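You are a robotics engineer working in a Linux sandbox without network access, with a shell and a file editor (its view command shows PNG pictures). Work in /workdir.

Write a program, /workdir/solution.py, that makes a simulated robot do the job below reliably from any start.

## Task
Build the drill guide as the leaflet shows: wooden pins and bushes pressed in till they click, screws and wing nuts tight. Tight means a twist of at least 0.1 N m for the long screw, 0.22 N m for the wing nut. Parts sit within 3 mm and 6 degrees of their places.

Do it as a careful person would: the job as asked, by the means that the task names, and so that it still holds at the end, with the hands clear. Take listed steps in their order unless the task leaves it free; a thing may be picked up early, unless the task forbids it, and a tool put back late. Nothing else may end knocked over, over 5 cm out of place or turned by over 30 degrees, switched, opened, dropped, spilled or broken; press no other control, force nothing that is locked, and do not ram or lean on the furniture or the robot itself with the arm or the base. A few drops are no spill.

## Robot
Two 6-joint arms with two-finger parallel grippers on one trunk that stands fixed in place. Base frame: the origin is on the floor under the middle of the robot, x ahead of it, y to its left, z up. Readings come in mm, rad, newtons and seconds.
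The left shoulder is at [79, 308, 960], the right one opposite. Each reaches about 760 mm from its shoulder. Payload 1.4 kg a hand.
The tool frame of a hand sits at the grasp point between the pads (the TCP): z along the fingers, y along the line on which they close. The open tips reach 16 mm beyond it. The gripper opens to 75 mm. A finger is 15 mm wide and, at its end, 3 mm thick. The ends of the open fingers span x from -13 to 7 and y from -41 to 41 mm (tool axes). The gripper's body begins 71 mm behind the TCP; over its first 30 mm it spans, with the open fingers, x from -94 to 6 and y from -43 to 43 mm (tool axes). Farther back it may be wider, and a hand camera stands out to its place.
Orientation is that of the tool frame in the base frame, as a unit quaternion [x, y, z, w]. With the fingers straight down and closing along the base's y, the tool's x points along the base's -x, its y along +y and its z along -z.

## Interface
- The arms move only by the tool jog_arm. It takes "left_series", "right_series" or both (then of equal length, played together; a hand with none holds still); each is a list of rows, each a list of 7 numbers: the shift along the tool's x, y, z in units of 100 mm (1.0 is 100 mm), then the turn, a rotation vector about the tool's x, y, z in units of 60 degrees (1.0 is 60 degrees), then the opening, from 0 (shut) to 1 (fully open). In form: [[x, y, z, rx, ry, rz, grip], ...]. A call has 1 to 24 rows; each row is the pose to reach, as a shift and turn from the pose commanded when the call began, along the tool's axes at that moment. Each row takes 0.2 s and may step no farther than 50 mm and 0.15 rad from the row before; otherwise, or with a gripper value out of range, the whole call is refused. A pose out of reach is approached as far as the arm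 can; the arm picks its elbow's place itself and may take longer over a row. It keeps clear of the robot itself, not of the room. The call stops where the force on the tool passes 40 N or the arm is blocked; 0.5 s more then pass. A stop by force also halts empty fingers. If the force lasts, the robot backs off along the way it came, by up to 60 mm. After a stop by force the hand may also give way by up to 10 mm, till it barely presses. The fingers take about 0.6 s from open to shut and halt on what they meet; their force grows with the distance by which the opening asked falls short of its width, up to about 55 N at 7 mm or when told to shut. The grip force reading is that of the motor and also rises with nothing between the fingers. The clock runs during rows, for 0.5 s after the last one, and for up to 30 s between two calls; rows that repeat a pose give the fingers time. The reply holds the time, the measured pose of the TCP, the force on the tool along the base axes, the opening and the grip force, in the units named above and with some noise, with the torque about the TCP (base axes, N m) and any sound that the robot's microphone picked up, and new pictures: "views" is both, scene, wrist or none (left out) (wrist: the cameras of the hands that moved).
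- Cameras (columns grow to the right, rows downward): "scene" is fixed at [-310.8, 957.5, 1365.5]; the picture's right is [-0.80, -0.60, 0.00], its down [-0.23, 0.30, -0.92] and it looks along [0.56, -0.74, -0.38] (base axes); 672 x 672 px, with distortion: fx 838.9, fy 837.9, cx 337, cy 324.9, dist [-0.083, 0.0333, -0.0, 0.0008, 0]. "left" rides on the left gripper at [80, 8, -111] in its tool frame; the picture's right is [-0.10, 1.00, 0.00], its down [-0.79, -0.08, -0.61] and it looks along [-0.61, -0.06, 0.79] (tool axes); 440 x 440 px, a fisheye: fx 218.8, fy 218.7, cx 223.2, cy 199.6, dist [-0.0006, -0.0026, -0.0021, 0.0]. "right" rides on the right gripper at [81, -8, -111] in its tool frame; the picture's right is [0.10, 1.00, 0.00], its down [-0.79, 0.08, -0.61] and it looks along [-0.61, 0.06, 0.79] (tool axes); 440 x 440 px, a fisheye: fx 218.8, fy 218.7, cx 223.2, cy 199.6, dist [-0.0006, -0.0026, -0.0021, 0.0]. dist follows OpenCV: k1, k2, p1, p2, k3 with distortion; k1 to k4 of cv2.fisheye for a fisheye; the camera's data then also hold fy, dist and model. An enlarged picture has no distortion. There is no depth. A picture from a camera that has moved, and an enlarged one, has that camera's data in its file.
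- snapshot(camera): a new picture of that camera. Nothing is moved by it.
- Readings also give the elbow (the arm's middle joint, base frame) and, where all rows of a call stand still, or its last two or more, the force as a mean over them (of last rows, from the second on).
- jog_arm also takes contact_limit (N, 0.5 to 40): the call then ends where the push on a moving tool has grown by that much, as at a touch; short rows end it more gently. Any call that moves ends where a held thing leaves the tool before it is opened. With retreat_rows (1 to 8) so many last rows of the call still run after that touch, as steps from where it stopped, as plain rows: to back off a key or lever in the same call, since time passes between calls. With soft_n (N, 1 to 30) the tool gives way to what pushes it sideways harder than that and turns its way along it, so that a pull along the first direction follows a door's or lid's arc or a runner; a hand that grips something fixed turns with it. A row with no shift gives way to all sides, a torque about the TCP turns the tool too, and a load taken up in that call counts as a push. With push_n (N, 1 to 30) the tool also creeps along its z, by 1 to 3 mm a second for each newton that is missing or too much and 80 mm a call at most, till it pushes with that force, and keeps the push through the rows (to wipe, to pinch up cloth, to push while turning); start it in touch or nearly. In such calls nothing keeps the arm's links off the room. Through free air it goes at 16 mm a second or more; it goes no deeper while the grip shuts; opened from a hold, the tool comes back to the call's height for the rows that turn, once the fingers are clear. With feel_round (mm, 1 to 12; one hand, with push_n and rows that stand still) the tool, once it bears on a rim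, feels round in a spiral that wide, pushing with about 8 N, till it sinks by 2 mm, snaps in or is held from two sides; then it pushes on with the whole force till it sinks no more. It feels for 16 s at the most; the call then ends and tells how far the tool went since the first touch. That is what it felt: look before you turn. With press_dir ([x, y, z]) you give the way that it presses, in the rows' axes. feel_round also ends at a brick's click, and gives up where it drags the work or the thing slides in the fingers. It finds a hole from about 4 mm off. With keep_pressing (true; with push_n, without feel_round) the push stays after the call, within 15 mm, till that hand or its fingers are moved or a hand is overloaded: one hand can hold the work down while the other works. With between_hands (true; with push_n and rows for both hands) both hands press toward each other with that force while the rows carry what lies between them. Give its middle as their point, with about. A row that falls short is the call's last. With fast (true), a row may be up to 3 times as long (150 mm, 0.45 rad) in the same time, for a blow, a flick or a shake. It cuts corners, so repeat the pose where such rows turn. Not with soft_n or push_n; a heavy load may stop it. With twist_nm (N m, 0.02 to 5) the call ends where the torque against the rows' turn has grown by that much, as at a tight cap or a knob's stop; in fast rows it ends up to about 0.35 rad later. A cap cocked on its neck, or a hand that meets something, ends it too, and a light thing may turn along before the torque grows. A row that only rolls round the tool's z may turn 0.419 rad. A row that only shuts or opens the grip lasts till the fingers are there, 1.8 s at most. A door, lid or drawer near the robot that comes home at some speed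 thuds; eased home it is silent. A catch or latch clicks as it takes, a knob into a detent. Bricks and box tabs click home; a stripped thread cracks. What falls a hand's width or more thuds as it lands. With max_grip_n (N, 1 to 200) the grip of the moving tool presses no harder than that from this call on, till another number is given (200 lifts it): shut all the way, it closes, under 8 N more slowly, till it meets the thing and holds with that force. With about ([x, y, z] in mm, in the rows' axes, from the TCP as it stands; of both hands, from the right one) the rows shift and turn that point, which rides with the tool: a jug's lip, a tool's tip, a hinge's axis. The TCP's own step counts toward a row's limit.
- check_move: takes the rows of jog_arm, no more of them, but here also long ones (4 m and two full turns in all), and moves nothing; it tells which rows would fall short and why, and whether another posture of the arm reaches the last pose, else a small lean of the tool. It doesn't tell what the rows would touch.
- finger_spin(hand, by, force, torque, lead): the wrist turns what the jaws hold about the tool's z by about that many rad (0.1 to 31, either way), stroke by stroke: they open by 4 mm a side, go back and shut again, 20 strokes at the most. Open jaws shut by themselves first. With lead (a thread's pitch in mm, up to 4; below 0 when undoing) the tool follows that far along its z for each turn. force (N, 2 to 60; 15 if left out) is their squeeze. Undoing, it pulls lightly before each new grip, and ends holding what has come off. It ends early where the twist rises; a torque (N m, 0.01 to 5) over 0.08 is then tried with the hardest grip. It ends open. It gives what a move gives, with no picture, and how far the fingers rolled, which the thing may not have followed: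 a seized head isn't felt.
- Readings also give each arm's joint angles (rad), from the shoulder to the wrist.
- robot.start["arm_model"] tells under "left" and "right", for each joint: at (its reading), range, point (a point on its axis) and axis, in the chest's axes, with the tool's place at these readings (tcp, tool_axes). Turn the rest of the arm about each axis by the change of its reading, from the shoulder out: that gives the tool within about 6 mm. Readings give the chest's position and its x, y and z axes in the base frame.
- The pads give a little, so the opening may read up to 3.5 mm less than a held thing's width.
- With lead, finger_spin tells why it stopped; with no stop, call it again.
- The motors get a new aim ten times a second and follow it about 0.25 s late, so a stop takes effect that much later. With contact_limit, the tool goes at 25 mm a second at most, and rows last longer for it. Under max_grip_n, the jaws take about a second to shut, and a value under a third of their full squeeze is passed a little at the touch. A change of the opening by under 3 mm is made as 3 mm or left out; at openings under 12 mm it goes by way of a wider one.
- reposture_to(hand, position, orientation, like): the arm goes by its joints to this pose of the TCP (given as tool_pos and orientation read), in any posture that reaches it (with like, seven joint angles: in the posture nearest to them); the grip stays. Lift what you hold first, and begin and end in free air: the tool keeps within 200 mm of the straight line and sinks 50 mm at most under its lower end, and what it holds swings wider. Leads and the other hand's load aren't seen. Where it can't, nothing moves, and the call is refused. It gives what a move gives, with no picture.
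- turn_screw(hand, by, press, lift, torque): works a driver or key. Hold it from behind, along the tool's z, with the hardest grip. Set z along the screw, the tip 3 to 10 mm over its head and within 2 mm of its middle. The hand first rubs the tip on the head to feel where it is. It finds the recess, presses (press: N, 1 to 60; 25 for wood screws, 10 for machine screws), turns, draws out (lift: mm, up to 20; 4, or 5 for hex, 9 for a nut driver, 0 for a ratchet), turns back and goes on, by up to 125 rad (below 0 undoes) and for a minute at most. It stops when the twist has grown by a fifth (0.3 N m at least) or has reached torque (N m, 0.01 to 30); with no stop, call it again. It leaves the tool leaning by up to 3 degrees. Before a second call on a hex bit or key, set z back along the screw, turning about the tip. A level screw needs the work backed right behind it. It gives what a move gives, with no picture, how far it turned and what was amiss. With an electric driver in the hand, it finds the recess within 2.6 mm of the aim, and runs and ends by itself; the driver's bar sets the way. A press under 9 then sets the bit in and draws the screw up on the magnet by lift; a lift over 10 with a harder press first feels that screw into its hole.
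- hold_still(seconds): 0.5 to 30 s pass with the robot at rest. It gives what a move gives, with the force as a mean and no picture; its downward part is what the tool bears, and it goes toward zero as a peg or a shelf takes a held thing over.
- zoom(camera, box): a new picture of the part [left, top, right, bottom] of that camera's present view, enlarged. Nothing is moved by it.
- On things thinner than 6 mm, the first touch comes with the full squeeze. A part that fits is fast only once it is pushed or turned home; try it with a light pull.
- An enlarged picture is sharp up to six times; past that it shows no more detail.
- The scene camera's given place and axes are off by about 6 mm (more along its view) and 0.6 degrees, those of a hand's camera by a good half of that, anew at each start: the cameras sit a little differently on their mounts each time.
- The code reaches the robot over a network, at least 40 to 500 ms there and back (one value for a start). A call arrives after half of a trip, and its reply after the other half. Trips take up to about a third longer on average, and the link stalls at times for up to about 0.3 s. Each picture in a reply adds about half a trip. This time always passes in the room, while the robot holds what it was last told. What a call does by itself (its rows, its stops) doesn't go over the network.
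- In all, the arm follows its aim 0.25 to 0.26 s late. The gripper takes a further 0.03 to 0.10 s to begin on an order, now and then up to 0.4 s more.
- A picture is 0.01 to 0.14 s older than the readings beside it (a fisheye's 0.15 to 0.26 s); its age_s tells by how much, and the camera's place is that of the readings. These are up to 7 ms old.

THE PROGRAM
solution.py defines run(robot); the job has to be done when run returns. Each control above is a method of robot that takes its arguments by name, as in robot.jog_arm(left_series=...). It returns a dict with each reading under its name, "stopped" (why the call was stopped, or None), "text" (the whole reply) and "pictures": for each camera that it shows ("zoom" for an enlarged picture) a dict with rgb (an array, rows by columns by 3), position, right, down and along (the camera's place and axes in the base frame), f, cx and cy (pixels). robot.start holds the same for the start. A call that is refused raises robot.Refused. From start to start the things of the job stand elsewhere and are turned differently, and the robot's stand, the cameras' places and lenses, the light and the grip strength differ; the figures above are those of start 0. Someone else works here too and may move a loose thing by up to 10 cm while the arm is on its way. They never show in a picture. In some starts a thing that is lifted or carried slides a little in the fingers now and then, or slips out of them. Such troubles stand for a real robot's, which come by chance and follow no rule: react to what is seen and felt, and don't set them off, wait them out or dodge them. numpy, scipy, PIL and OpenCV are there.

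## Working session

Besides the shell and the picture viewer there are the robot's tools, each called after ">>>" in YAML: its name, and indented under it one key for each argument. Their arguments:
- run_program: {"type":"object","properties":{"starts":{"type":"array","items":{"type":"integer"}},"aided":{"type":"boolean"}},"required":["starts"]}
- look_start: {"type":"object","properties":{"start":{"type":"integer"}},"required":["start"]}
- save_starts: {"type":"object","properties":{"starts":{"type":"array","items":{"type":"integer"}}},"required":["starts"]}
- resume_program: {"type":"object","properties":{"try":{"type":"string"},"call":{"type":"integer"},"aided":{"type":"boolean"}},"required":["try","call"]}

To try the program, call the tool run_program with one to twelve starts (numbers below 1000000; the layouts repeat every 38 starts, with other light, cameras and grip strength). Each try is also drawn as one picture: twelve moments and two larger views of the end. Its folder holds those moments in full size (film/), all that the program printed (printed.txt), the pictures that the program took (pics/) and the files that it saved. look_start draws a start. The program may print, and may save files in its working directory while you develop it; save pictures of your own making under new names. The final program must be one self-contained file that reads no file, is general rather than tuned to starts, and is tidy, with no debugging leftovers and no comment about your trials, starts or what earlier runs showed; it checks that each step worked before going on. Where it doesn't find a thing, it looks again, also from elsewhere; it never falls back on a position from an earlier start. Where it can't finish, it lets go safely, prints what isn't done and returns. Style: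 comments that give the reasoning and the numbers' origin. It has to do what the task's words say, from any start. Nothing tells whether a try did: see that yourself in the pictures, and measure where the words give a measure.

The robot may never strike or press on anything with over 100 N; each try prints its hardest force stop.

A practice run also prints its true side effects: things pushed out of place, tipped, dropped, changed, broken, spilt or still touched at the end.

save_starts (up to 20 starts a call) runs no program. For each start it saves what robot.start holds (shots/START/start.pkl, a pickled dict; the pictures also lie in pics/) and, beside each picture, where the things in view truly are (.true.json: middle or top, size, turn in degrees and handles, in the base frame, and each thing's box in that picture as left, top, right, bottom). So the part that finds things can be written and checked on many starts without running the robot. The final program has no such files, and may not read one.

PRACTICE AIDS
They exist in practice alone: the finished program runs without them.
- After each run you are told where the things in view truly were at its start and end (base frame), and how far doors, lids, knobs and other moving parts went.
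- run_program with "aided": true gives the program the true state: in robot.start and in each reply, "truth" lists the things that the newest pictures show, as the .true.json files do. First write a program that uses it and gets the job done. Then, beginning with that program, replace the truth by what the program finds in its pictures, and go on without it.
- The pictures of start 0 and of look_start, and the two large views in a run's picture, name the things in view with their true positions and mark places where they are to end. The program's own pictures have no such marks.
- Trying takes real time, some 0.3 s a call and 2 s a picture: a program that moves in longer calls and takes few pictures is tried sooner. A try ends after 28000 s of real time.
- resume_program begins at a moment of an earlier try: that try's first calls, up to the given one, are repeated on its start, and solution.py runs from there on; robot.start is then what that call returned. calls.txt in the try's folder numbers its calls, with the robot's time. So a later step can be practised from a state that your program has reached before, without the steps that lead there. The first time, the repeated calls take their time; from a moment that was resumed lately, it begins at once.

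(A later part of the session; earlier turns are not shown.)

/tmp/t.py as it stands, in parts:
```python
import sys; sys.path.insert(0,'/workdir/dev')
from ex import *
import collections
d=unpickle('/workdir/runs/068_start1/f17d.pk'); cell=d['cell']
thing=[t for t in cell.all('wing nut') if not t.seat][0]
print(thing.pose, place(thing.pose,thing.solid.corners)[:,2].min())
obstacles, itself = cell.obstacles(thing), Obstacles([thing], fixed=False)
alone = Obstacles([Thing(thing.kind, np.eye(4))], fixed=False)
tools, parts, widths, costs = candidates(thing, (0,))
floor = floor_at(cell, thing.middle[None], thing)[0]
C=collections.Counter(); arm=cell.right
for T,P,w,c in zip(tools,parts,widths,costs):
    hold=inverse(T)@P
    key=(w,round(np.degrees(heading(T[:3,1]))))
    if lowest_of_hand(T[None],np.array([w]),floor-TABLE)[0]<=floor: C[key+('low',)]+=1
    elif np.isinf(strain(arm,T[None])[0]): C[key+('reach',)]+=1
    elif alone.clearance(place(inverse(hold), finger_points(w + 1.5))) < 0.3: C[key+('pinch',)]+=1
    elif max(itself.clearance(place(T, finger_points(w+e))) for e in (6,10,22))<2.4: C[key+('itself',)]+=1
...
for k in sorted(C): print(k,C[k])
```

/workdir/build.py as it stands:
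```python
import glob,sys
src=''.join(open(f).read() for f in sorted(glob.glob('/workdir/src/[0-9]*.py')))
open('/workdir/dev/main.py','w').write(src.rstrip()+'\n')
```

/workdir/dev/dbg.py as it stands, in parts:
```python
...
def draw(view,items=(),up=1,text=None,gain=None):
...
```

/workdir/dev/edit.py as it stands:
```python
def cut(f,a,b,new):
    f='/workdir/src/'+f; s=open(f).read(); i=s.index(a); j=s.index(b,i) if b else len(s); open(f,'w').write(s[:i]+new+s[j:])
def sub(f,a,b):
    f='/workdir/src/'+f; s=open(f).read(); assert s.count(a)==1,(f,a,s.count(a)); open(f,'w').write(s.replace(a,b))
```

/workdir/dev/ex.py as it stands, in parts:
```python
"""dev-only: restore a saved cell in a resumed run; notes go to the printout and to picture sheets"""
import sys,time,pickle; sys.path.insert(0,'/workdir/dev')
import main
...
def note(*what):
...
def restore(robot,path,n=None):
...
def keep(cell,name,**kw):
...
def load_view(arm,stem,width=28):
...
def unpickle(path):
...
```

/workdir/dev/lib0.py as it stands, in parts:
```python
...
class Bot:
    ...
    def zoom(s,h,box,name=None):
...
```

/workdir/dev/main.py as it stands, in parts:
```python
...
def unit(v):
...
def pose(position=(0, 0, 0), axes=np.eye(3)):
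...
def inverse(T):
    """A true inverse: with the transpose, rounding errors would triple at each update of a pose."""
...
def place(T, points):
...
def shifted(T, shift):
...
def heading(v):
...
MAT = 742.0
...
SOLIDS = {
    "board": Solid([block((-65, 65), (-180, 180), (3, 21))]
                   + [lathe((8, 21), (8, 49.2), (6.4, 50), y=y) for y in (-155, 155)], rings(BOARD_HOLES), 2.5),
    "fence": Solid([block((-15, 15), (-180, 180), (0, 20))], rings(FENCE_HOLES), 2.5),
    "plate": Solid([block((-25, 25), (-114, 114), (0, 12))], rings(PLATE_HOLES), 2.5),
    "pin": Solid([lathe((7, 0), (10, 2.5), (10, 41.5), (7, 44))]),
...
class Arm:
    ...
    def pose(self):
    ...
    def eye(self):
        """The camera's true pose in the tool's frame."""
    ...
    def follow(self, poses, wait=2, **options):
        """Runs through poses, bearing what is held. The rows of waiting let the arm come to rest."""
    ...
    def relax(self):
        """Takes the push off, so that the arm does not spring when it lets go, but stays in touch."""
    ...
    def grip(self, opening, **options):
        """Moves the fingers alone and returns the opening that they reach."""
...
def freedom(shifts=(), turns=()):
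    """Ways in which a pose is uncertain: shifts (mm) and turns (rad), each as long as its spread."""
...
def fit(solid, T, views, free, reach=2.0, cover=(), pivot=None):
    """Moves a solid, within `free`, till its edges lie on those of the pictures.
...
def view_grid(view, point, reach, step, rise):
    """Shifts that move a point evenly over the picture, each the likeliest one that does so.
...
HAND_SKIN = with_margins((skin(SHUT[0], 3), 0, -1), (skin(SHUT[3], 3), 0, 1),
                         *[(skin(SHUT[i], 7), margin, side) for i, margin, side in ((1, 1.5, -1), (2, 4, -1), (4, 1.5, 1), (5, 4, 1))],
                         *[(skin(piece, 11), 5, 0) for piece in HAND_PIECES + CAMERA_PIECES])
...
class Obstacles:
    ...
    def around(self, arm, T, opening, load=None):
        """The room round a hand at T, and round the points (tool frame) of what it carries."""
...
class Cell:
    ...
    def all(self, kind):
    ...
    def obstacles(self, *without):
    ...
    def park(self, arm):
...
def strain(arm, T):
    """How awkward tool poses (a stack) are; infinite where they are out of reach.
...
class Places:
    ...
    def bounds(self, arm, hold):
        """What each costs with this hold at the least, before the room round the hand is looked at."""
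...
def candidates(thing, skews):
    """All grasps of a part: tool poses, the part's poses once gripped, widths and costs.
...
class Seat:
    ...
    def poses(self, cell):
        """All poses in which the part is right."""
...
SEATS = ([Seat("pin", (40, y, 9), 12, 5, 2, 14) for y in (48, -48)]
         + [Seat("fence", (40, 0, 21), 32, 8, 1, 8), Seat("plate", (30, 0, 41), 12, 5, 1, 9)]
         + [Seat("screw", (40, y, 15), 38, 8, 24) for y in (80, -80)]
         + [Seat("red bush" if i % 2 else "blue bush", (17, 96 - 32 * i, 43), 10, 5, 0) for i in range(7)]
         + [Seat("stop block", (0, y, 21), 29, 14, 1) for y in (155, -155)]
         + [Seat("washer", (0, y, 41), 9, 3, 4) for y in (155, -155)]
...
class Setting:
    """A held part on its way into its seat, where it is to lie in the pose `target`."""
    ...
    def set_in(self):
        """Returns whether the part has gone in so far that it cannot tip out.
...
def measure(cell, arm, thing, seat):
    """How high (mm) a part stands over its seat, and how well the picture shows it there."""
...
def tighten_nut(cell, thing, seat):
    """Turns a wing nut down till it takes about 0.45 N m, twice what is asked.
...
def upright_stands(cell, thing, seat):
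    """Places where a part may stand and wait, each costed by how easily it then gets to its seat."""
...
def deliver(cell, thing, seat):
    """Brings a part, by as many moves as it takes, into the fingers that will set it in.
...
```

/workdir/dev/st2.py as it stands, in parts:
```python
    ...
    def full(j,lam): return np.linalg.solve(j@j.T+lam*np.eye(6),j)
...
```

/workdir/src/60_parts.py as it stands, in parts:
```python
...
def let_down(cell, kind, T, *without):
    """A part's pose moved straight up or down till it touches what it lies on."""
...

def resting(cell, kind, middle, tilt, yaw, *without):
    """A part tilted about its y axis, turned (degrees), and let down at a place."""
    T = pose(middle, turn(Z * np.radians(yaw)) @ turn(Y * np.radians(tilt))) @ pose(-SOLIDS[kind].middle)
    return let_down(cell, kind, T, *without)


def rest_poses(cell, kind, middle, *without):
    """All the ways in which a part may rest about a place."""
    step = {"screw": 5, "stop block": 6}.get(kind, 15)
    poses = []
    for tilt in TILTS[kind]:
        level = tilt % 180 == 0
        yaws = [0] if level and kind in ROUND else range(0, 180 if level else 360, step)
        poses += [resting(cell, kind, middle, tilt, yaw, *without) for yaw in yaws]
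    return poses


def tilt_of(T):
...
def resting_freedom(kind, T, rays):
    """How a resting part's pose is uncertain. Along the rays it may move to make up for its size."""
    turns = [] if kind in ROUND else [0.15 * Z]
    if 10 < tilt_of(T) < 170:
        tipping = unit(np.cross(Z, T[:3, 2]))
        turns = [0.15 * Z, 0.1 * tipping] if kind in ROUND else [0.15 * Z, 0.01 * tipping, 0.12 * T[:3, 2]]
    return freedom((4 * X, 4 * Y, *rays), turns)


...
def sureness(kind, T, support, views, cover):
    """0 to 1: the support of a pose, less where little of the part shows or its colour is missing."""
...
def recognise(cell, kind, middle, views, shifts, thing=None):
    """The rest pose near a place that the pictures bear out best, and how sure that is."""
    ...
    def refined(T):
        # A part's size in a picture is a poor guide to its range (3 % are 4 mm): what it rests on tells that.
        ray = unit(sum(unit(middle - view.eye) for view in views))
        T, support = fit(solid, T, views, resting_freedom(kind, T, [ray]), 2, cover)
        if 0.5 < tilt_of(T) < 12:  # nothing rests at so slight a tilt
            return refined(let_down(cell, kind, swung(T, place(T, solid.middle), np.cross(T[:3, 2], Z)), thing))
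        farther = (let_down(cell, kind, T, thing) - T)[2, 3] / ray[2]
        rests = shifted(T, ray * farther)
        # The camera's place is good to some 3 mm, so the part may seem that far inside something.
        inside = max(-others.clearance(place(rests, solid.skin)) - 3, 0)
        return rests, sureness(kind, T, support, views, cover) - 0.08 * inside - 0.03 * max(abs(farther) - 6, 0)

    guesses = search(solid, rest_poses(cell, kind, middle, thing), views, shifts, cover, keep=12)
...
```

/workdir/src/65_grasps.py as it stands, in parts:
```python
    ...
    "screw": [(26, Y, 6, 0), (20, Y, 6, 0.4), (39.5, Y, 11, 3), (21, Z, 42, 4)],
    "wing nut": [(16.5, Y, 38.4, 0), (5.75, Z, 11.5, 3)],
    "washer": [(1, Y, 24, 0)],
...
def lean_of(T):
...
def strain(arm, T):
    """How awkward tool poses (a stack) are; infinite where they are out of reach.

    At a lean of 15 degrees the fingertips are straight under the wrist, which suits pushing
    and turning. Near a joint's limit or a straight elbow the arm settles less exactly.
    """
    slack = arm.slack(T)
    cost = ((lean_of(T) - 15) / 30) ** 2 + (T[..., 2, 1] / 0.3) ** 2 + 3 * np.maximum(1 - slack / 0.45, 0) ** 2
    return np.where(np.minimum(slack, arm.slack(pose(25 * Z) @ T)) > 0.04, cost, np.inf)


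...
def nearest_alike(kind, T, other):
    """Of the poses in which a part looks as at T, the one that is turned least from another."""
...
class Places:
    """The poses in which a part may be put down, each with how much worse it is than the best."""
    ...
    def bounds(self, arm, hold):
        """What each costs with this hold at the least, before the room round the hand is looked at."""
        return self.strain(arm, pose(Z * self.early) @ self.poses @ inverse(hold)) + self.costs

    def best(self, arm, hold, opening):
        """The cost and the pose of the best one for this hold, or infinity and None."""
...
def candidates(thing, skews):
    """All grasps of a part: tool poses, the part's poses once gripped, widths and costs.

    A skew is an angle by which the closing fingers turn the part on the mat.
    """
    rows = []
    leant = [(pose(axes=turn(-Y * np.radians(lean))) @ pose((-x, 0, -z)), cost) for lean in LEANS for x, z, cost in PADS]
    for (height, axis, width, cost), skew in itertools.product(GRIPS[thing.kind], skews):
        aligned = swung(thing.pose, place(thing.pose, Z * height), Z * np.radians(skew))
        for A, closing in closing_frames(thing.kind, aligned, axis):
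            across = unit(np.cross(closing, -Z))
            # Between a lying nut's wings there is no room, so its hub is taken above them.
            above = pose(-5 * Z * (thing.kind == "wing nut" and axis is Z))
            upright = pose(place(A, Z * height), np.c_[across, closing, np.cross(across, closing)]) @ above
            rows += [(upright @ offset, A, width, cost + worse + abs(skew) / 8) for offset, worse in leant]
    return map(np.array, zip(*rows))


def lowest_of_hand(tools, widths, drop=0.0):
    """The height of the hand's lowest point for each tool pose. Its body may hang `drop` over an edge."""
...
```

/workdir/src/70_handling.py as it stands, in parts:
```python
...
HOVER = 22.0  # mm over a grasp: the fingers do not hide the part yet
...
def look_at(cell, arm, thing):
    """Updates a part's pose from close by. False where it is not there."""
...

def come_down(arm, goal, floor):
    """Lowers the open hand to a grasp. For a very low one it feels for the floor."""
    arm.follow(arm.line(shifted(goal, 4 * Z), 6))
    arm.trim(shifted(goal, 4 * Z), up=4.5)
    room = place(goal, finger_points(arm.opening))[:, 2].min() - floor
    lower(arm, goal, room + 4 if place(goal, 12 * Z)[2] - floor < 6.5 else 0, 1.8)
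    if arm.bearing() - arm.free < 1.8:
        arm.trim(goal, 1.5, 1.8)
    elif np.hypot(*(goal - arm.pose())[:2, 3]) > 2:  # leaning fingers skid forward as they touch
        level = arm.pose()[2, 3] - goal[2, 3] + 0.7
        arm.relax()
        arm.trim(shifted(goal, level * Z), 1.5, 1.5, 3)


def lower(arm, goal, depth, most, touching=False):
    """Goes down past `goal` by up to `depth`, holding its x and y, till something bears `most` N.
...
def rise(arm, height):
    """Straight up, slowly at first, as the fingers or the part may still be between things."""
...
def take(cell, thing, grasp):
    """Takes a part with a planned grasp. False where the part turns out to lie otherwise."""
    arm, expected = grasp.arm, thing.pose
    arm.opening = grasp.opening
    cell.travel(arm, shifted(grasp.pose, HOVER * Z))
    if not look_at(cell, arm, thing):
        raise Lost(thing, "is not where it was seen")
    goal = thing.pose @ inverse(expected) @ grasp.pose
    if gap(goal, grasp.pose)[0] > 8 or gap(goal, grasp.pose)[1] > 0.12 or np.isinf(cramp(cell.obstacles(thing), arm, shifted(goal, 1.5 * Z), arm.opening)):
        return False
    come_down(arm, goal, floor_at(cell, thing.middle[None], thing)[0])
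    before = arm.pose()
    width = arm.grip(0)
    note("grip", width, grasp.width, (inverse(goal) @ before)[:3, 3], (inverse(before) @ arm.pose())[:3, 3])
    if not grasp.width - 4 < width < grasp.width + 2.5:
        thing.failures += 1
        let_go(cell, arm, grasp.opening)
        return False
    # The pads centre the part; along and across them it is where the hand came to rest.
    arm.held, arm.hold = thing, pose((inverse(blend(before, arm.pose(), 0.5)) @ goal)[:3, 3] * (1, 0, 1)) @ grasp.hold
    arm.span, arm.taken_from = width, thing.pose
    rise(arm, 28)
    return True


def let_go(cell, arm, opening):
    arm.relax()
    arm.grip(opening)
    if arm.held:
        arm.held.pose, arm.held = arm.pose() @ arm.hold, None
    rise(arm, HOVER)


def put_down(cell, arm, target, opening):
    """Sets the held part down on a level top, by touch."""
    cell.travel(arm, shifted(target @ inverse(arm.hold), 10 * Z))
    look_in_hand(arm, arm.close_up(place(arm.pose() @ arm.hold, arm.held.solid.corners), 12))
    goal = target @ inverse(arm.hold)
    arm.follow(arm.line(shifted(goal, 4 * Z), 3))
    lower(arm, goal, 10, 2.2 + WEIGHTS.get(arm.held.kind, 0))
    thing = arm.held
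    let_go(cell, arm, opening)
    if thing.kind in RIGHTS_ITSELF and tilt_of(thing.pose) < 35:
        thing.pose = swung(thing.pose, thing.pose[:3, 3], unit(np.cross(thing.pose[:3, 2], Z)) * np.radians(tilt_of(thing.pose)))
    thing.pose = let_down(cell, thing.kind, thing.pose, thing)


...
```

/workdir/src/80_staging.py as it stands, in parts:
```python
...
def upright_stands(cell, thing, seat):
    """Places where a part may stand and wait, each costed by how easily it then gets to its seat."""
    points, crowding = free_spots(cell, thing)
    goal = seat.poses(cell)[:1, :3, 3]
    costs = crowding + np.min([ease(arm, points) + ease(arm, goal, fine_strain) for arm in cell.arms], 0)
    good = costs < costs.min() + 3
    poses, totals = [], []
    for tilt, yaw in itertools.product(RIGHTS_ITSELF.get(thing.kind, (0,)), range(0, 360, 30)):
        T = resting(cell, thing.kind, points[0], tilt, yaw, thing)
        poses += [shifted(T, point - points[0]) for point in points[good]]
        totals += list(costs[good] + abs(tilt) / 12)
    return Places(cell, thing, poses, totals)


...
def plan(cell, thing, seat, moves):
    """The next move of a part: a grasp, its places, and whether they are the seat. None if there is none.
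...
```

View /tmp/m.png

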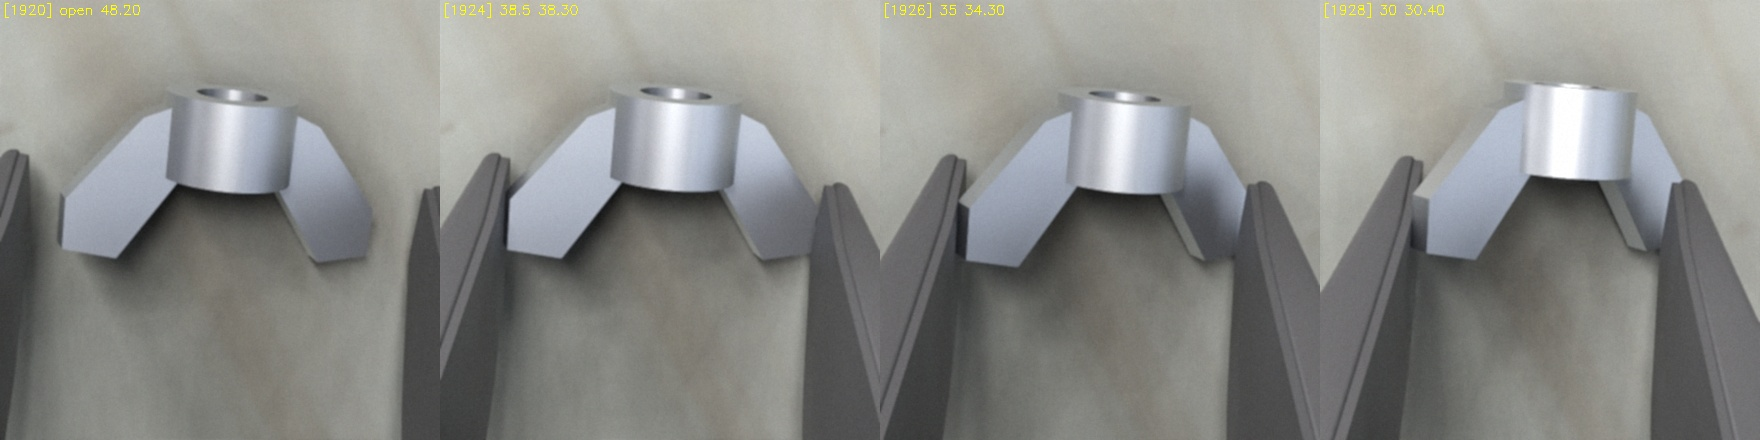

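```bash
cd /workdir && cat > /tmp/e.py <<'EOF'
import sys; sys.path.insert(0,'/workdir/dev')
from edit import *
sub('60_parts.py','''        poses += [resting(cell, kind, middle, tilt, yaw, *without) for yaw in yaws]
''','''        rolls = (0, -18, 18) if (kind, tilt) == ("wing nut", 90) else (0,)  # it rolls till a wing touches
        poses += [resting(cell, kind, middle, tilt, yaw, *without, roll=roll) for yaw in yaws for roll in rolls]
''')
cut('60_parts.py','def resting(','def rest_poses','''def resting(cell, kind, middle, tilt, yaw, *without, roll=0):
    """A part rolled about its z axis, tilted about its y axis, turned (degrees), and let down at a place."""
    axes = Rotation.from_euler("ZYZ", (yaw, tilt, roll), degrees=True).as_matrix()
    return let_down(cell, kind, pose(middle, axes) @ pose(-SOLIDS[kind].middle), *without)


''')
sub('60_parts.py','0.01 * tipping, 0.12 * T[:3, 2]]','0.01 * tipping, 0.03 * T[:3, 2]]')
EOF
python /tmp/e.py && python build.py && ls runs/069_start1/pics runs/070_start1/pics | grep json; cat > /tmp/t3.py <<'EOF'
import sys; sys.path.insert(0,'/workdir/dev')
from ex import *
import glob
d=unpickle('/workdir/runs/068_start1/f17d.pk'); cell=d['cell']
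thing=[t for t in cell.all('wing nut') if not t.seat][0]
fs=sorted(glob.glob('/workdir/runs/069_start1/pics/*zoom.json')); ims=[]
for f,mid,w in ((fs[0],(574,-492,750),21),(fs[2],(564,-378,750),48),(sorted(glob.glob('/workdir/runs/070_start1/pics/*zoom.json'))[0],(564,-378,750),48)):
    v=load_view(cell.right,f[:-5],w); mid=np.array(mid,float); t0=time.time()
    cell.things=[t for t in cell.things if t is not thing]
    T,s=recognise(cell,'wing nut',mid,[v],view_grid(v,mid,9,0.8,0.55))
    print(f[-16:],'%.2f'%s,tilt_of(T),'roll',np.degrees(np.arcsin(T[2,1])),place(T,thing.solid.middle),'%.1fs'%(time.time()-t0))
    keep_=main.rest_poses
    for roll in (-18,0,18):
        main.rest_poses=lambda cell,kind,middle,*w:[resting(cell,kind,middle,90,yaw,roll=roll) for yaw in range(0,360,15)]
        T2,s2=recognise(cell,'wing nut',mid,[v],view_grid(v,mid,9,0.8,0.55)); print('   ',roll,'%.2f'%s2,np.degrees(np.arcsin(T2[2,1])).round())
    main.rest_poses=keep_
    ims.append(cv2.resize(draw(v,[(thing.solid,T,(0,255,0))]),(440,440)))
cv2.imwrite('/tmp/m.png',np.hstack(ims)[...,::-1])
EOF
OMP_NUM_THREADS=1 python /tmp/t3.py
```

```text
1998_zoom.json
2002_zoom.json
2013_zoom.json
2023_zoom.json
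2032_zoom.json
2032_zoom.json
2034_zoom.json
2036_zoom.json
2038_zoom.json
2040_zoom.json
s/1998_zoom.json 0.00 89.99999999999999 roll 0.0 [ 581.2 -483.2  749.9] 0.1s
    -18 0.00 -18.0
    0 0.00 0.0
    18 0.00 18.0
s/2013_zoom.json 0.62 89.70292015220386 roll -3.8697228819030935 [ 574.1 -383.9  749.9] 0.5s
    -18 0.38 -18.0
    0 0.62 -4.0
    18 0.32 19.0
s/2032_zoom.json 0.64 90.13404906456469 roll -14.681796993913796 [ 564.2 -376.9  749.9] 0.5s
    -18 0.64 -15.0
    0 0.61 -2.0
    18 0.50 17.0
```

```bash
cd /workdir && cat > /tmp/e.py <<'EOF'
import sys; sys.path.insert(0,'/workdir/dev')
from edit import *
sub('65_grasps.py','''            across = unit(np.cross(closing, -Z))
''','''            # A rolled nut has a wing on the floor. Half its roll lets a finger get there, and is held by friction.
            closing = unit(closing * (1, 1, 0.5 if thing.kind == "wing nut" and axis is Y else 1))
            across = unit(np.cross(closing, -Z))
''')
sub('60_parts.py','''        return rests, sureness(kind, T, support, views, cover) - 0.08 * inside - 0.03 * max(abs(farther) - 6, 0)
''','''        balanced = kind == "wing nut" and abs(T[2, :3] @ (0, 1, 0)) < 0.15 and tilt_of(T) > 75  # level wings are rare
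        return rests, sureness(kind, T, support, views, cover) - 0.08 * inside - 0.03 * max(abs(farther) - 6, 0) - 0.04 * balanced
'''.replace('T[2, :3] @ (0, 1, 0)','T[2, 1]'))
sub('70_handling.py','''def come_down(arm, goal, floor):
    """Lowers the open hand to a grasp. For a very low one it feels for the floor."""''','''def come_down(arm, goal, floor):
    """Lowers the open hand to a grasp. Where a pad has to meet the part very low, it feels for the floor."""''')
sub('70_handling.py','''    lower(arm, goal, room + 4 if place(goal, 12 * Z)[2] - floor < 6.5 else 0, 1.8)
''','''    pad = place(goal, 12 * Z)[2] - abs(goal[2, 1]) * arm.opening
    lower(arm, goal, room + 4 if pad - floor < 6.5 else 0, 1.8)
''')
sub('70_handling.py','''    width = arm.grip(0)
    note("grip",''','''    # Shut in two steps, the fingers do not flick away a part that they have caught badly.
    width = arm.grip(grasp.width - 6)
    if arm.opening and width > grasp.width - 4:
        width = arm.grip(0)
    note("grip",''')
EOF
python /tmp/e.py && python build.py && sed -i "s/fs\[0\],(574/fs[1],(574/; s/fs\[2\],(564/fs[3],(564/" /tmp/t3.py && OMP_NUM_THREADS=1 python /tmp/t3.py; cat > solution.py <<'EOF'
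import sys; sys.path.insert(0,'/workdir/dev')
from ex import *
def run(robot):
    cell,r,d=restore(robot,'/workdir/runs/068_start1/f17d.pk',1917)
    STATE['quiet']=('slide','push','state','pressed','lower','high','work')
    board=cell.all('board')[0]; arm=cell.right; arm.opening=48.4; rise(arm,22)
    t=[t for t in cell.all('wing nut') if not t.seat][0]; t.pose=resting(cell,t.kind,np.array([564,-378,750.]),90,0,t); look_at(cell,arm,t); print(t.pose[2,1])
    for i in (18,19):
        seat=SEATS[i]; t=[t for t in cell.all(seat.kind) if not t.seat][0]
        arm,target=deliver(cell,t,seat); keep(cell,f'f{i}a')
        ok=Setting(cell,arm,seat,target).set_in(); print('SET',ok)
        if not ok: return
        let_go(cell,arm,arm.width()+12); t.seat=seat; t.pose=nearest_alike(t.kind,board.pose@seat.local,t.pose); keep(cell,f'f{i}b')
        if i==18: print('TIGHT',tighten_nut(cell,t,seat))
        else: print('HIGH',measure(cell,arm,t,seat))
        keep(cell,f'f{i}c')
    for a in cell.arms: cell.park(a)
EOF
```

```text
s/2002_zoom.json 0.72 89.54012429318551 roll -16.63053788939897 [ 574.1 -492.   749.9] 0.5s
    -18 0.72 -17.0
    0 0.41 -0.0
    18 0.44 18.0
s/2023_zoom.json 0.59 89.58897112105907 roll -0.4561830415013204 [ 564.4 -378.   750. ] 0.5s
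    -18 0.59 -19.0
    0 0.59 -0.0
    18 0.52 16.0
s/2032_zoom.json 0.64 90.13404906456469 roll -14.681796993913796 [ 564.2 -376.9  749.9] 0.5s
    -18 0.64 -15.0
    0 0.57 -2.0
    18 0.50 17.0
```

>>> resume_program:
  try: "069_start1"
  call: 1917

```text
start 1: the program crashed; ended at 3399 s after 16 calls; force stops 0; side effects: none; picture: runs/071_start1/film.png
truly, at the start (base frame, mm): guide fence middle [355.0, -112.0, 752.0], turned -90.0 degrees; bush plate middle [285.0, -112.0, 748.0], turned -90.0 degrees; stop block middle [263.0, -304.0, 752.0], turned 74.0 degrees; wide washer middle [375.0, -362.0, 753.0], turned -90.0 degrees; stop block middle [256.0, -367.0, 752.0], turned 109.0 degrees; wide washer middle [375.0, -422.0, 753.0], turned -90.0 degrees; index pin middle [286.0, 70.0, 762.0], turned 119.0 degrees; blue drill bush middle [235.0, 220.0, 752.0], turned -147.0 degrees; red drill bush middle [265.0, 158.0, 752.0], turned 107.0 degrees; blue drill bush middle [332.0, 207.0, 753.0], turned -84.0 degrees; red drill bush middle [465.0, 236.0, 752.0], turned 31.0 degrees; blue drill bush middle [237.0, 305.0, 752.0], turned 131.0 degrees; red drill bush middle [379.0, 158.0, 752.0], turned 106.0 degrees; blue drill bush middle [230.0, 162.0, 752.0], turned 78.0 degrees; locating pin middle [425.0, 288.0, 764.0], turned -90.0 degrees; long screw middle [260.0, 34.0, 746.0], turned -19.0 degrees
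truly, at the end (base frame, mm): guide fence middle [510.0, -111.0, 773.0], turned -91.0 degrees; bush plate middle [500.0, -111.0, 789.0], turned -90.0 degrees; stop block middle [473.0, 44.0, 773.0], turned 89.0 degrees; wide washer middle [473.0, 44.0, 784.0], turned -91.0 degrees; stop block middle [468.0, -266.0, 773.0], turned -90.0 degrees; wide washer middle [468.0, -265.0, 784.0], turned 7.0 degrees; index pin middle [293.0, 92.0, 750.0], turned 150.0 degrees; blue drill bush middle [487.0, -143.0, 795.0], turned -85.0 degrees; red drill bush middle [487.0, -175.0, 795.0], turned 13.0 degrees; blue drill bush middle [487.0, -207.0, 795.0], turned -176.0 degrees; red drill bush middle [487.0, -111.0, 795.0], turned -30.0 degrees; blue drill bush middle [488.0, -15.0, 795.0], turned 34.0 degrees; red drill bush middle [488.0, -47.0, 795.0], turned 13.0 degrees; blue drill bush middle [488.0, -79.0, 795.0], turned -103.0 degrees; long screw middle [511.0, -31.0, 778.0], turned 83.0 degrees; wing nut middle [466.0, -343.0, 749.0], turned -155.0 degrees
[1921] look wing nut 0.61 [0.4 0.4 0. ] 89.86 #0
-0.031444428617736865
[1921] plan wing nut [ 564.4 -377.6  749.9] 90 [(14.1, 'r', 54, True), (7.2, 'r', -27, False)]
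[1923] look wing nut 0.73 [ 0.  -0.7  0.2] 88.76 #1
[1929] grip 32.30 38.40 [-0.7 -1.1  1.3] [ 1.2  1.1 -0.7]
[1931] plan wing nut [ 564.5 -378.3  750.1] 89 [(15.6, 'r', 54, True), (5.5, 'r', -27, False)]
[1933] look wing nut 0.15 [1.2 9.9 2.3] 0.00 #2
Traceback (most recent call last):
  File "solution.py", line 10, in run
    arm,target=deliver(cell,t,seat); keep(cell,f'f{i}a')
               ~~~~~~~^^^^^^^^^^^^^
  File "/workdir/dev/main.py", line 2223, in deliver
    if take(cell, thing, grasp):
       ~~~~^^^^^^^^^^^^^^^^^^^^
  File "/workdir/dev/main.py", line 1710, in take
    raise Lost(thing, "is not where it was seen")
main.Lost: the wing nut is not where it was seen
```

```bash
cd /workdir && cat > /tmp/t3.py <<'EOF'
import sys; sys.path.insert(0,'/workdir/dev')
from ex import *
import glob
d=unpickle('/workdir/runs/068_start1/f17d.pk'); cell=d['cell']
thing=[t for t in cell.all('wing nut') if not t.seat][0]
cell.things=[t for t in cell.things if t is not thing]
fs=sorted(glob.glob('/workdir/runs/071_start1/pics/*zoom.json')); ims=[]; print(fs)
for f in fs[-2:-1]:
    v=load_view(cell.right,f[:-5],48); mid=np.array((564,-378,750.)); print(unit(mid-v.eye))
    for roll in (-18,0):
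        main.rest_poses=lambda cell,kind,middle,*w:[resting(cell,kind,middle,90,yaw,roll=roll) for yaw in range(0,360,15)]
        T,s2=recognise(cell,'wing nut',mid,[v],view_grid(v,mid,9,0.8,0.55)); print('   ',roll,'%.2f'%s2,np.degrees(np.arcsin(T[2,1])).round(),np.degrees(heading(T[:3,2])))
        T=fit(thing.solid,T,[v],freedom(4*np.eye(3),0.02*np.eye(3)),1)[0]
        im=draw(v,[(thing.solid,T,(0,255,0))]); h=im.shape[0]; ims.append(cv2.resize(im[h//6:5*h//6,h//8:7*h//8],(760,676)))
cv2.imwrite('/tmp/m.png',np.hstack(ims)[...,::-1])
EOF
OMP_NUM_THREADS=1 python /tmp/t3.py
```

```text
['/workdir/runs/071_start1/pics/2034_zoom.json', '/workdir/runs/071_start1/pics/2036_zoom.json', '/workdir/runs/071_start1/pics/2046_zoom.json']
[-0.  -0.1 -1. ]
    -18 0.74 -14.0 -121.95863421261926
    0 0.72 0.0 -122.19389454208643
```

View /tmp/m.png

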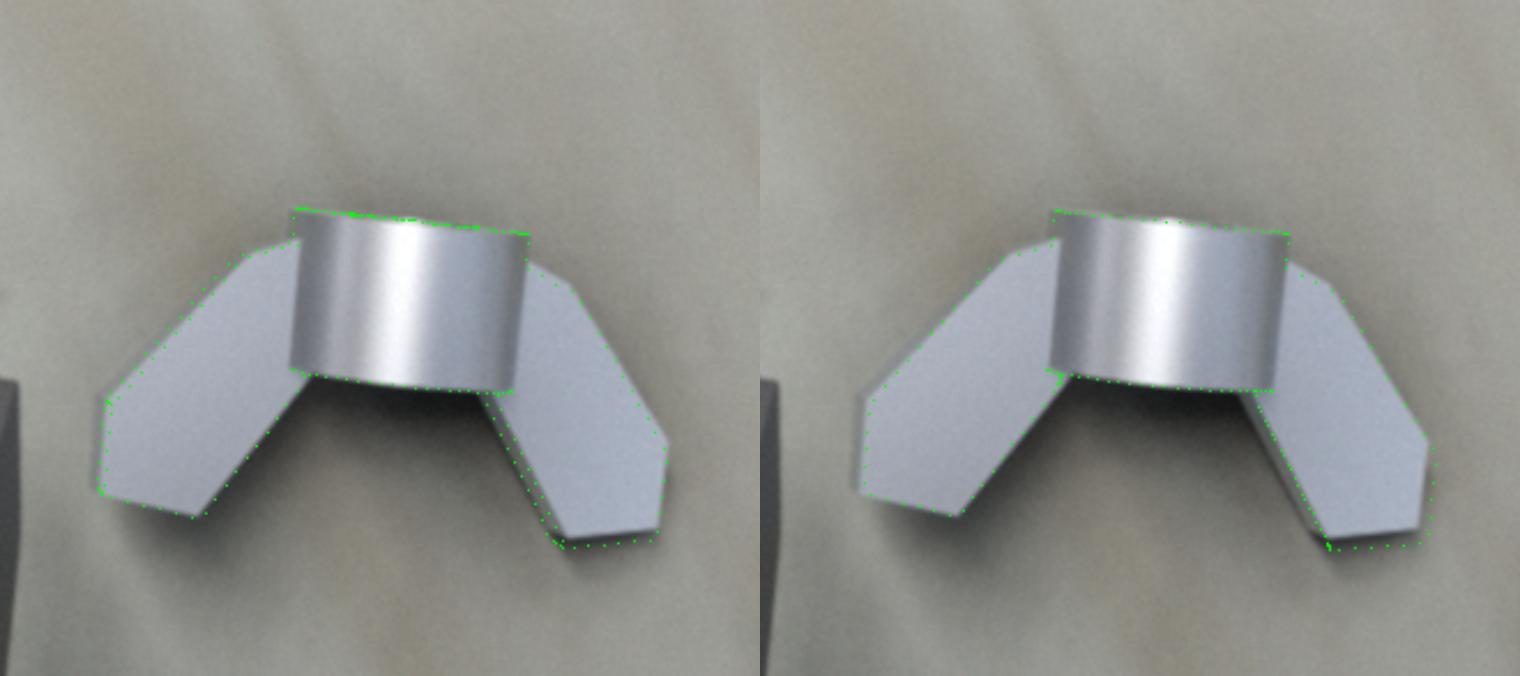

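```bash
cd /workdir && cat > /tmp/e.py <<'EOF'
import sys; sys.path.insert(0,'/workdir/dev')
from edit import *
sub('65_grasps.py','(5.75, Z, 11.5, 3)]','(5.75, Z, 11.5, 0)]')
sub('65_grasps.py','''    cost = ((lean_of(T) - 15) / 30) ** 2 + (T[..., 2, 1] / 0.3) ** 2 + 3''','''    cost = ((lean_of(T) - 15) / 30) ** 2 + np.minimum((T[..., 2, 1] / 0.3) ** 2, 3) + 3''')
cut('65_grasps.py','''            # A rolled nut has a wing''','''    return map(np.array''','''            risk, above = abs(skew) / 8, np.eye(4)
            if thing.kind == "wing nut" and axis is Z:
                above = pose(-5 * Z)  # between the wings there is no room for a finger
            elif thing.kind == "wing nut" and tilt_of(A) > 45:
                # One wing lies on the floor. At half the nut's roll a finger gets there, but it may well roll on.
                closing, risk = unit(closing * (1, 1, 0.5)), risk + 10
            across = unit(np.cross(closing, -Z))
            upright = pose(place(A, Z * height), np.c_[across, closing, np.cross(across, closing)]) @ above
            rows += [(upright @ offset, A, width, cost + worse + risk) for offset, worse in leant]
''')
cut('70_handling.py','def let_go(','def put_down','''def let_go(cell, arm, opening):
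    """Opens the fingers and gets clear. If one is under the part, it is first drawn out like a spatula."""
    arm.relax()
    under = abs(arm.pose()[2, 1]) > 0.7
    arm.grip(arm.width() + 6 if under else opening)
    if arm.held:
        arm.held.pose, arm.held = arm.pose() @ arm.hold, None
    if under:
        arm.follow([shifted(arm.pose(), unit(arm.pose()[:3, 2] * (1, 1, 0)) * -way) for way in range(4, 25, 4)])
    rise(arm, HOVER)


''')
sub('80_staging.py','''    return Places(cell, thing, poses, totals)
''','''    return Places(cell, thing, poses, totals, early=1.5 * (thing.kind == "wing nut"))
''')
EOF
python /tmp/e.py && python build.py && cat > /tmp/t3.py <<'EOF'
import sys; sys.path.insert(0,'/workdir/dev')
from ex import *
d=unpickle('/workdir/runs/068_start1/f17d.pk'); cell=d['cell']
t=[t for t in cell.all('wing nut') if not t.seat][0]; mid=t.middle
for yaw in (-90,-45,0,45,180):
    t.pose=resting(cell,t.kind,mid,90,yaw,t,roll=18)
    for k in range(4):
        t0=time.time(); step=plan(cell,t,SEATS[18],k)
        if not step: break
        g,places,last=step; T=places.best(g.arm,g.hold,g.width+6)[1]; H=T@inverse(g.hold)
        print('   yaw',yaw,'w',g.width,'axis in tool',(g.hold@np.r_[0,0,5,1])[:3],'put lean',round(lean_of(H)),'side %.2f'%H[2,1],'%.0fs'%(time.time()-t0))
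        if last: break
        t.pose=T if tilt_of(T)>40 else resting(cell,t.kind,place(T,t.solid.middle),0,np.degrees(heading(T[:3,1]))-90,t)
EOF
OMP_NUM_THREADS=1 python /tmp/t3.py
```

```text
[] plan wing nut [ 575.9 -490.3  749.9] 90 []
[] plan wing nut [ 575.9 -490.3  749.9] 90 []
[] plan wing nut [ 575.9 -490.3  749.9] 90 []
[] plan wing nut [ 575.9 -490.3  749.9] 90 [(19.1, 'r', -3, False)]
   yaw 45 w 38.4 axis in tool [ 9.  -0.  14.1] put lean 59 side -0.07 14s
[] plan wing nut [440.   -2.  752.5] 0 [(0.0, 'r', 15, True)]
   yaw 45 w 38.4 axis in tool [ 3.  -0.  21.1] put lean 15 side -0.00 0s
[] plan wing nut [ 575.9 -490.3  749.9] 90 [(25.3, 'r', 54, True), (18.4, 'r', 54, False)]
   yaw 180 w 38.4 axis in tool [-2.5 -0.  24.3] put lean -22 side 0.04 18s
[] plan wing nut [ 440.  -102.   752.5] 0 [(0.0, 'r', 15, True)]
   yaw 180 w 38.4 axis in tool [ 3.  -0.  21.1] put lean 15 side 0.00 0s
```

```bash
cd /workdir && cat > /tmp/t3.py <<'EOF'
import sys; sys.path.insert(0,'/workdir/dev')
from ex import *
d=unpickle('/workdir/runs/068_start1/f17d.pk'); cell=d['cell']; arm=cell.right
t=[t for t in cell.all('wing nut') if not t.seat][0]; mid=t.middle
t.pose=resting(cell,t.kind,mid,90,-90,t,roll=18)
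places=upright_stands(cell,t,SEATS[18]); print(len(places.poses), np.unique(places.poses[:,:2,3].round(-1),axis=0)[:40].tolist())
tools, parts, widths, costs = candidates(t, (0,))
for i in np.argsort(costs+strain(arm,tools))[:4]:
    hold=inverse(tools[i])@parts[i]; b=places.bounds(arm,hold)
    print(widths[i],round(lean_of(tools[i])),costs[i],np.sort(b)[:3],np.isfinite(b).sum())
    for j in np.argsort(b)[:30:6]:
        T=shifted(places.poses[j]@inverse(hold),1.5*Z); pts=HAND_SKIN[:,:3]+np.outer(HAND_SKIN[:,4],Y*17.5/2); P=place(T,pts)
        k=(P[:,2]-HAND_SKIN[:,3]).argmin()
        print('   ',places.poses[j][:3,3],round(tilt_of(places.poses[j])),T[2,:3],'room %.1f'%places.obstacles.around(arm,T,17.5),'lowest',P[k,2]-HAND_SKIN[k,3],pts[k])
EOF
OMP_NUM_THREADS=1 python /tmp/t3.py
```

```text
9840 [[360.0, -510.0], [360.0, -500.0], [360.0, -480.0], [360.0, -470.0], [360.0, -460.0], [360.0, -450.0], [360.0, -430.0], [360.0, -420.0], [360.0, -410.0], [360.0, -400.0], [360.0, -380.0], [360.0, -370.0], [360.0, -360.0], [360.0, -350.0], [360.0, -330.0], [360.0, -320.0], [360.0, -310.0], [360.0, -300.0], [360.0, -280.0], [360.0, -270.0], [360.0, -260.0], [360.0, -250.0], [360.0, -230.0], [360.0, -220.0], [360.0, -210.0], [360.0, -200.0], [360.0, -180.0], [360.0, -170.0], [360.0, -160.0], [360.0, -150.0], [360.0, -130.0], [360.0, -120.0], [360.0, -110.0], [360.0, -100.0], [360.0, -80.0], [360.0, -70.0], [360.0, -60.0], [360.0, -50.0], [360.0, -30.0], [360.0, -20.0]]
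11.5 15 0.0 [4.5 4.5 4.5] 1090
    [ 588.7 -449.8  743.9] 14 [ 0.  -1.  -0.2] room -18.1 lowest 720.6228727796378 [-96.  45. -66.]
    [ 538.7 -424.8  743.9] 14 [ 0.  -1.  -0.2] room -17.8 lowest 720.6228727796378 [-96.  45. -66.]
    [ 588.7 -399.8  743.9] 14 [ 0.  -1.  -0.2] room -18.9 lowest 720.6228727796378 [-96.  45. -66.]
    [412.8 -75.7 743.9] 14 [ 0.  -1.  -0.2] room -33.9 lowest 720.6228727796378 [-96.  45. -66.]
    [ 412.8 -100.7  743.9] 14 [ 0.  -1.  -0.2] room -33.8 lowest 720.6228727796378 [-96.  45. -66.]
11.5 15 0.0 [4.5 4.5 4.5] 1090
    [ 588.7 -449.8  743.9] 14 [ 0.  -1.  -0.2] room -18.1 lowest 720.6228727796378 [-96.  45. -66.]
    [ 538.7 -424.8  743.9] 14 [ 0.  -1.  -0.2] room -17.8 lowest 720.6228727796378 [-96.  45. -66.]
    [ 588.7 -399.8  743.9] 14 [ 0.  -1.  -0.2] room -18.9 lowest 720.6228727796378 [-96.  45. -66.]
    [412.8 -75.7 743.9] 14 [ 0.  -1.  -0.2] room -33.9 lowest 720.6228727796378 [-96.  45. -66.]
    [ 412.8 -100.7  743.9] 14 [ 0.  -1.  -0.2] room -33.8 lowest 720.6228727796378 [-96.  45. -66.]
11.5 21 0.0 [4.3 4.3 4.4] 1070
    [ 588.7 -399.8  743.9] 14 [-0.  -1.  -0.2] room -17.9 lowest 721.7370595889614 [  8.  45. -66.]
    [ 588.7 -374.8  743.9] 14 [-0.  -1.  -0.2] room -18.2 lowest 721.7370595889614 [  8.  45. -66.]
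    [ 438.7 -199.8  743.9] 14 [-0.  -1.  -0.2] room -29.8 lowest 721.7370595889614 [  8.  45. -66.]
    [ 415.  -374.5  743.9] 14 [-0.  -1.  -0.2] room -29.3 lowest 721.7370595889614 [  8.  45. -66.]
    [412.5  23.  743.9] 14 [-0.  -1.  -0.2] room -9.9 lowest 721.7370595889614 [  8.  45. -66.]
11.5 9 0.0 [4.8 4.8 4.8] 1098
    [ 563.7 -499.8  743.9] 14 [ 0.  -1.  -0.2] room -16.7 lowest 718.004071259444 [-96.  45. -66.]
    [ 413.7 -299.8  743.9] 14 [ 0.  -1.  -0.2] room -28.2 lowest 718.004071259444 [-96.  45. -66.]
    [ 563.7 -449.8  743.9] 14 [ 0.  -1.  -0.2] room -19.7 lowest 718.004071259444 [-96.  45. -66.]
    [ 415.  -424.5  743.9] 14 [ 0.  -1.  -0.2] room -29.5 lowest 718.004071259444 [-96.  45. -66.]
    [ 563.7 -424.8  743.9] 14 [ 0.  -1.  -0.2] room -18.1 lowest 718.004071259444 [-96.  45. -66.]
```

```bash
cd /workdir && cat > /tmp/e.py <<'EOF'
import sys; sys.path.insert(0,'/workdir/dev')
from edit import *
sub('65_grasps.py','''        return self.strain(arm, pose(Z * self.early) @ self.poses @ inverse(hold)) + self.costs
''','''        tools, costs = pose(Z * self.early) @ self.poses @ inverse(hold), np.full(len(self.poses), np.inf)
        clear = lowest_of_hand(tools, 0) > MAT - 2
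        costs[clear] = self.strain(arm, tools[clear]) + self.costs[clear]
        return costs
''')
sub('80_staging.py','''    good = costs < costs.min() + 3
''','''    good = np.argsort(costs)[:60]
''')
EOF
python /tmp/e.py && python build.py && cat > /tmp/t3.py <<'EOF'
import sys; sys.path.insert(0,'/workdir/dev')
from ex import *
d=unpickle('/workdir/runs/068_start1/f17d.pk'); cell=d['cell']
t=[t for t in cell.all('wing nut') if not t.seat][0]; mid=t.middle
def go():
  for yaw in (-90,-45,0,180):
    t.pose=resting(cell,t.kind,mid,90,yaw,t,roll=18)
    for k in range(4):
        t0=time.time(); step=plan(cell,t,SEATS[18],k)
        if not step: break
        g,places,last=step; T=places.best(g.arm,g.hold,g.width+6)[1]; H=T@inverse(g.hold)
        print('   yaw',yaw,'w',g.width,'axis in tool',(g.hold@np.r_[0,0,5,1])[:3],'put lean',round(lean_of(H)),'side %.2f'%H[2,1],'%.0fs'%(time.time()-t0))
        if last: break
        t.pose=T if tilt_of(T)>40 else resting(cell,t.kind,place(T,t.solid.middle),0,np.degrees(heading(T[:3,1]))-90,t)
import cProfile,pstats
cProfile.run('go()','/tmp/prof'); pstats.Stats('/tmp/prof').sort_stats('cumtime').print_stats(14)
EOF
OMP_NUM_THREADS=1 python /tmp/t3.py | cut -c1-150 | grep -v '^$'
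```

```text
[] plan wing nut [ 575.9 -490.3  749.9] 90 [(9.1, 'r', 27, False)]
   yaw -90 w 11.5 axis in tool [ 5.3  0.8 18. ] put lean 9 side -0.88 3s
[] plan wing nut [ 590.  -502.   752.5] 0 [(0.1, 'r', 21, True)]
   yaw -90 w 38.4 axis in tool [ 4.1  0.  20.7] put lean 21 side -0.00 0s
[] plan wing nut [ 575.9 -490.3  749.9] 90 [(10.5, 'r', 9, False)]
   yaw -45 w 11.5 axis in tool [ 5.1 -0.8 19.9] put lean 27 side 0.88 6s
[] plan wing nut [ 590.  -352.   752.5] 0 [(0.0, 'r', 15, True)]
   yaw -45 w 38.4 axis in tool [ 3.   0.  21.1] put lean 15 side 0.00 0s
[] plan wing nut [ 575.9 -490.3  749.9] 90 []
[] plan wing nut [ 575.9 -490.3  749.9] 90 [(25.3, 'r', 54, True), (9.1, 'r', 27, False)]
   yaw 180 w 11.5 axis in tool [ 5.3  0.8 18. ] put lean 9 side -0.88 4s
[] plan wing nut [440.   23.  752.5] 0 [(0.0, 'r', 15, True)]
   yaw 180 w 38.4 axis in tool [ 3.   0.  21.1] put lean 15 side -0.00 0s
Sat Jan  2 02:25:53 2027    /tmp/prof
         7811749 function calls (7809518 primitive calls) in 16.389 seconds
   Ordered by: cumulative time
   List reduced from 274 to 14 due to restriction <14>
   ncalls  tottime  percall  cumtime  percall filename:lineno(function)
        1    0.000    0.000   16.389   16.389 {built-in method builtins.exec}
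        1    0.000    0.000   16.389   16.389 <string>:1(<module>)
        1    0.001    0.001   16.389   16.389 /tmp/t3.py:5(go)
        7    0.002    0.000   16.307    2.330 /workdir/dev/main.py:2194(plan)
     1818    0.057    0.000   12.861    0.007 /workdir/dev/main.py:1542(best)
       13    0.002    0.000   12.387    0.953 /workdir/dev/main.py:2201(consider)
       13    0.054    0.004   12.385    0.953 /workdir/dev/main.py:1604(choose_grasp)
     7214    0.007    0.000   10.367    0.001 /workdir/dev/main.py:1503(cramp)
     7750    0.155    0.000   10.356    0.001 /workdir/dev/main.py:936(around)
    26288    3.020    0.000    8.270    0.000 /workdir/dev/main.py:924(clearance)
   540140    5.728    0.000    5.728    0.000 {method 'reduce' of 'numpy.ufunc' objects}
        2    0.025    0.012    3.723    1.862 /workdir/dev/main.py:2151(lying_stands)
     3130    0.403    0.000    2.890    0.001 /workdir/dev/main.py:1535(bounds)
   157846    0.059    0.000    2.511    0.000 {method 'all' of 'numpy.ndarray' objects}
```

```bash
cd /workdir && sed -i "s/^print(thing.pose.*/thing.pose=resting(cell,thing.kind,thing.middle,90,0,thing,roll=18)/" /tmp/t.py && OMP_NUM_THREADS=1 python /tmp/t.py | cut -c1-600
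```

```text
11.5 9 0.0; 11.5 9 0.3; 11.5 9 0.6; 11.5 15 0.0; 11.5 15 0.6; 11.5 15 1.2; 11.5 21 0.0; 11.5 21 0.6; 11.5 21 1.2; 11.5 27 0.3; 11.5 27 0.6; 11.5 27 1.2; 11.5 33 0.3; 11.5 33 0.6; 11.5 33 1.2; 11.5 39 0.6; 11.5 39 1.2; 11.5 42 0.6; 11.5 42 1.2; 11.5 45 0.6; 11.5 45 1.2; 11.5 48 0.6; 11.5 48 1.2; 11.5 51 0.6; 11.5 51 1.2; 11.5 54 0.6; 11.5 54 1.2; 11.5 57 1.2; 11.5 -21 1.2; 11.5 -15 1.2; 11.5 -9 0.6; 11.5 -9 1.2; 11.5 -3 0.6; 11.5 -3 1.2; 11.5 9 0.0; 11.5 9 0.3; 11.5 9 0.6; 11.5 15 0.0; 11.5 15 0.6; 11.5 15 1.2; 11.5 21 0.0; 11.5 21 0.6; 11.5 21 1.2; 11.5 27 0.3; 11.5 27 0.6; 11.5 27 1.2; 11.5 3
(np.float64(11.5), 0, 'itself') 6
(np.float64(11.5), 0, 'low') 20
(np.float64(11.5), 0, 'ok') 56
(np.float64(11.5), 0, 'pinch') 120
(np.float64(11.5), 0, 'reach') 52
(np.float64(11.5), 180, 'cramp') 14
(np.float64(11.5), 180, 'itself') 6
(np.float64(11.5), 180, 'low') 20
(np.float64(11.5), 180, 'ok') 12
(np.float64(11.5), 180, 'pinch') 102
(np.float64(11.5), 180, 'reach') 122
(np.float64(38.4), -90, 'low') 202
(np.float64(38.4), -90, 'reach') 74
(np.float64(38.4), 90, 'cramp') 42
(np.float64(38.4), 90, 'low') 202
(np.float64(38.4), 90, 'reach') 32
```

```bash
cd /workdir && grep -n "^PLAN_X\|^def distance_plan" -A9 src/40_views.py | head -40; grep -n "^def skin" -A12 src/10_geometry.py
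```

```text
131:PLAN_X, PLAN_Y = np.arange(300, 680.0), np.arange(-575, 460.0)  # a plan has one cell per mm
132-
133-
134-def plan_view(view, z):
135-    """The picture redrawn from above on the level z, and how finely (px per mm) it shows each cell.
136-
137-    Colours are logarithms relative to the mat's, which takes out exposure and colour cast.
138-    """
139-    coarse = block(PLAN_X[2::5], PLAN_Y[2::5], (z,))
140-    shape = len(PLAN_X) // 5, len(PLAN_Y) // 5
--
156:def distance_plan(pieces):
157-    """For each cell of a plan, how far (mm) it is from lying under one of the convex pieces."""
158-    mask = np.zeros((len(PLAN_X), len(PLAN_Y)), np.uint8)
159-    for corners in pieces:
160-        cells = np.rint(corners[:, 1::-1] - (PLAN_Y[0], PLAN_X[0])).astype(np.int32)
161-        cv2.fillConvexPoly(mask, cv2.convexHull(cells), 1)
162-    return cv2.distanceTransform(1 - mask, cv2.DIST_L2, 5)
163-
164-
165-def mosaic(views, z, known=()):
118:def skin(corners, spacing):
119-    """Points spread over the surface of a convex piece."""
120-    points = []
121-    for a, b, c in corners[ConvexHull(corners).simplices]:
122-        count = int(np.ceil(max(np.linalg.norm([b - a, c - a, c - b], axis=1)) / (spacing / 2)))
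123-        points += [a + (b - a) * i / count + (c - a) * j / count
124-                   for i in range(count + 1) for j in range(count + 1 - i)]
125-    points = np.vstack([corners, points])
126-    return np.vstack([corners, points[np.unique((points / spacing).round(), axis=0, return_index=True)[1]]])
127-
128-
129-def screened(points, eye, pieces, slack=0.15):
130-    """Which points a convex piece (given by its faces) hides from the eye."""
```

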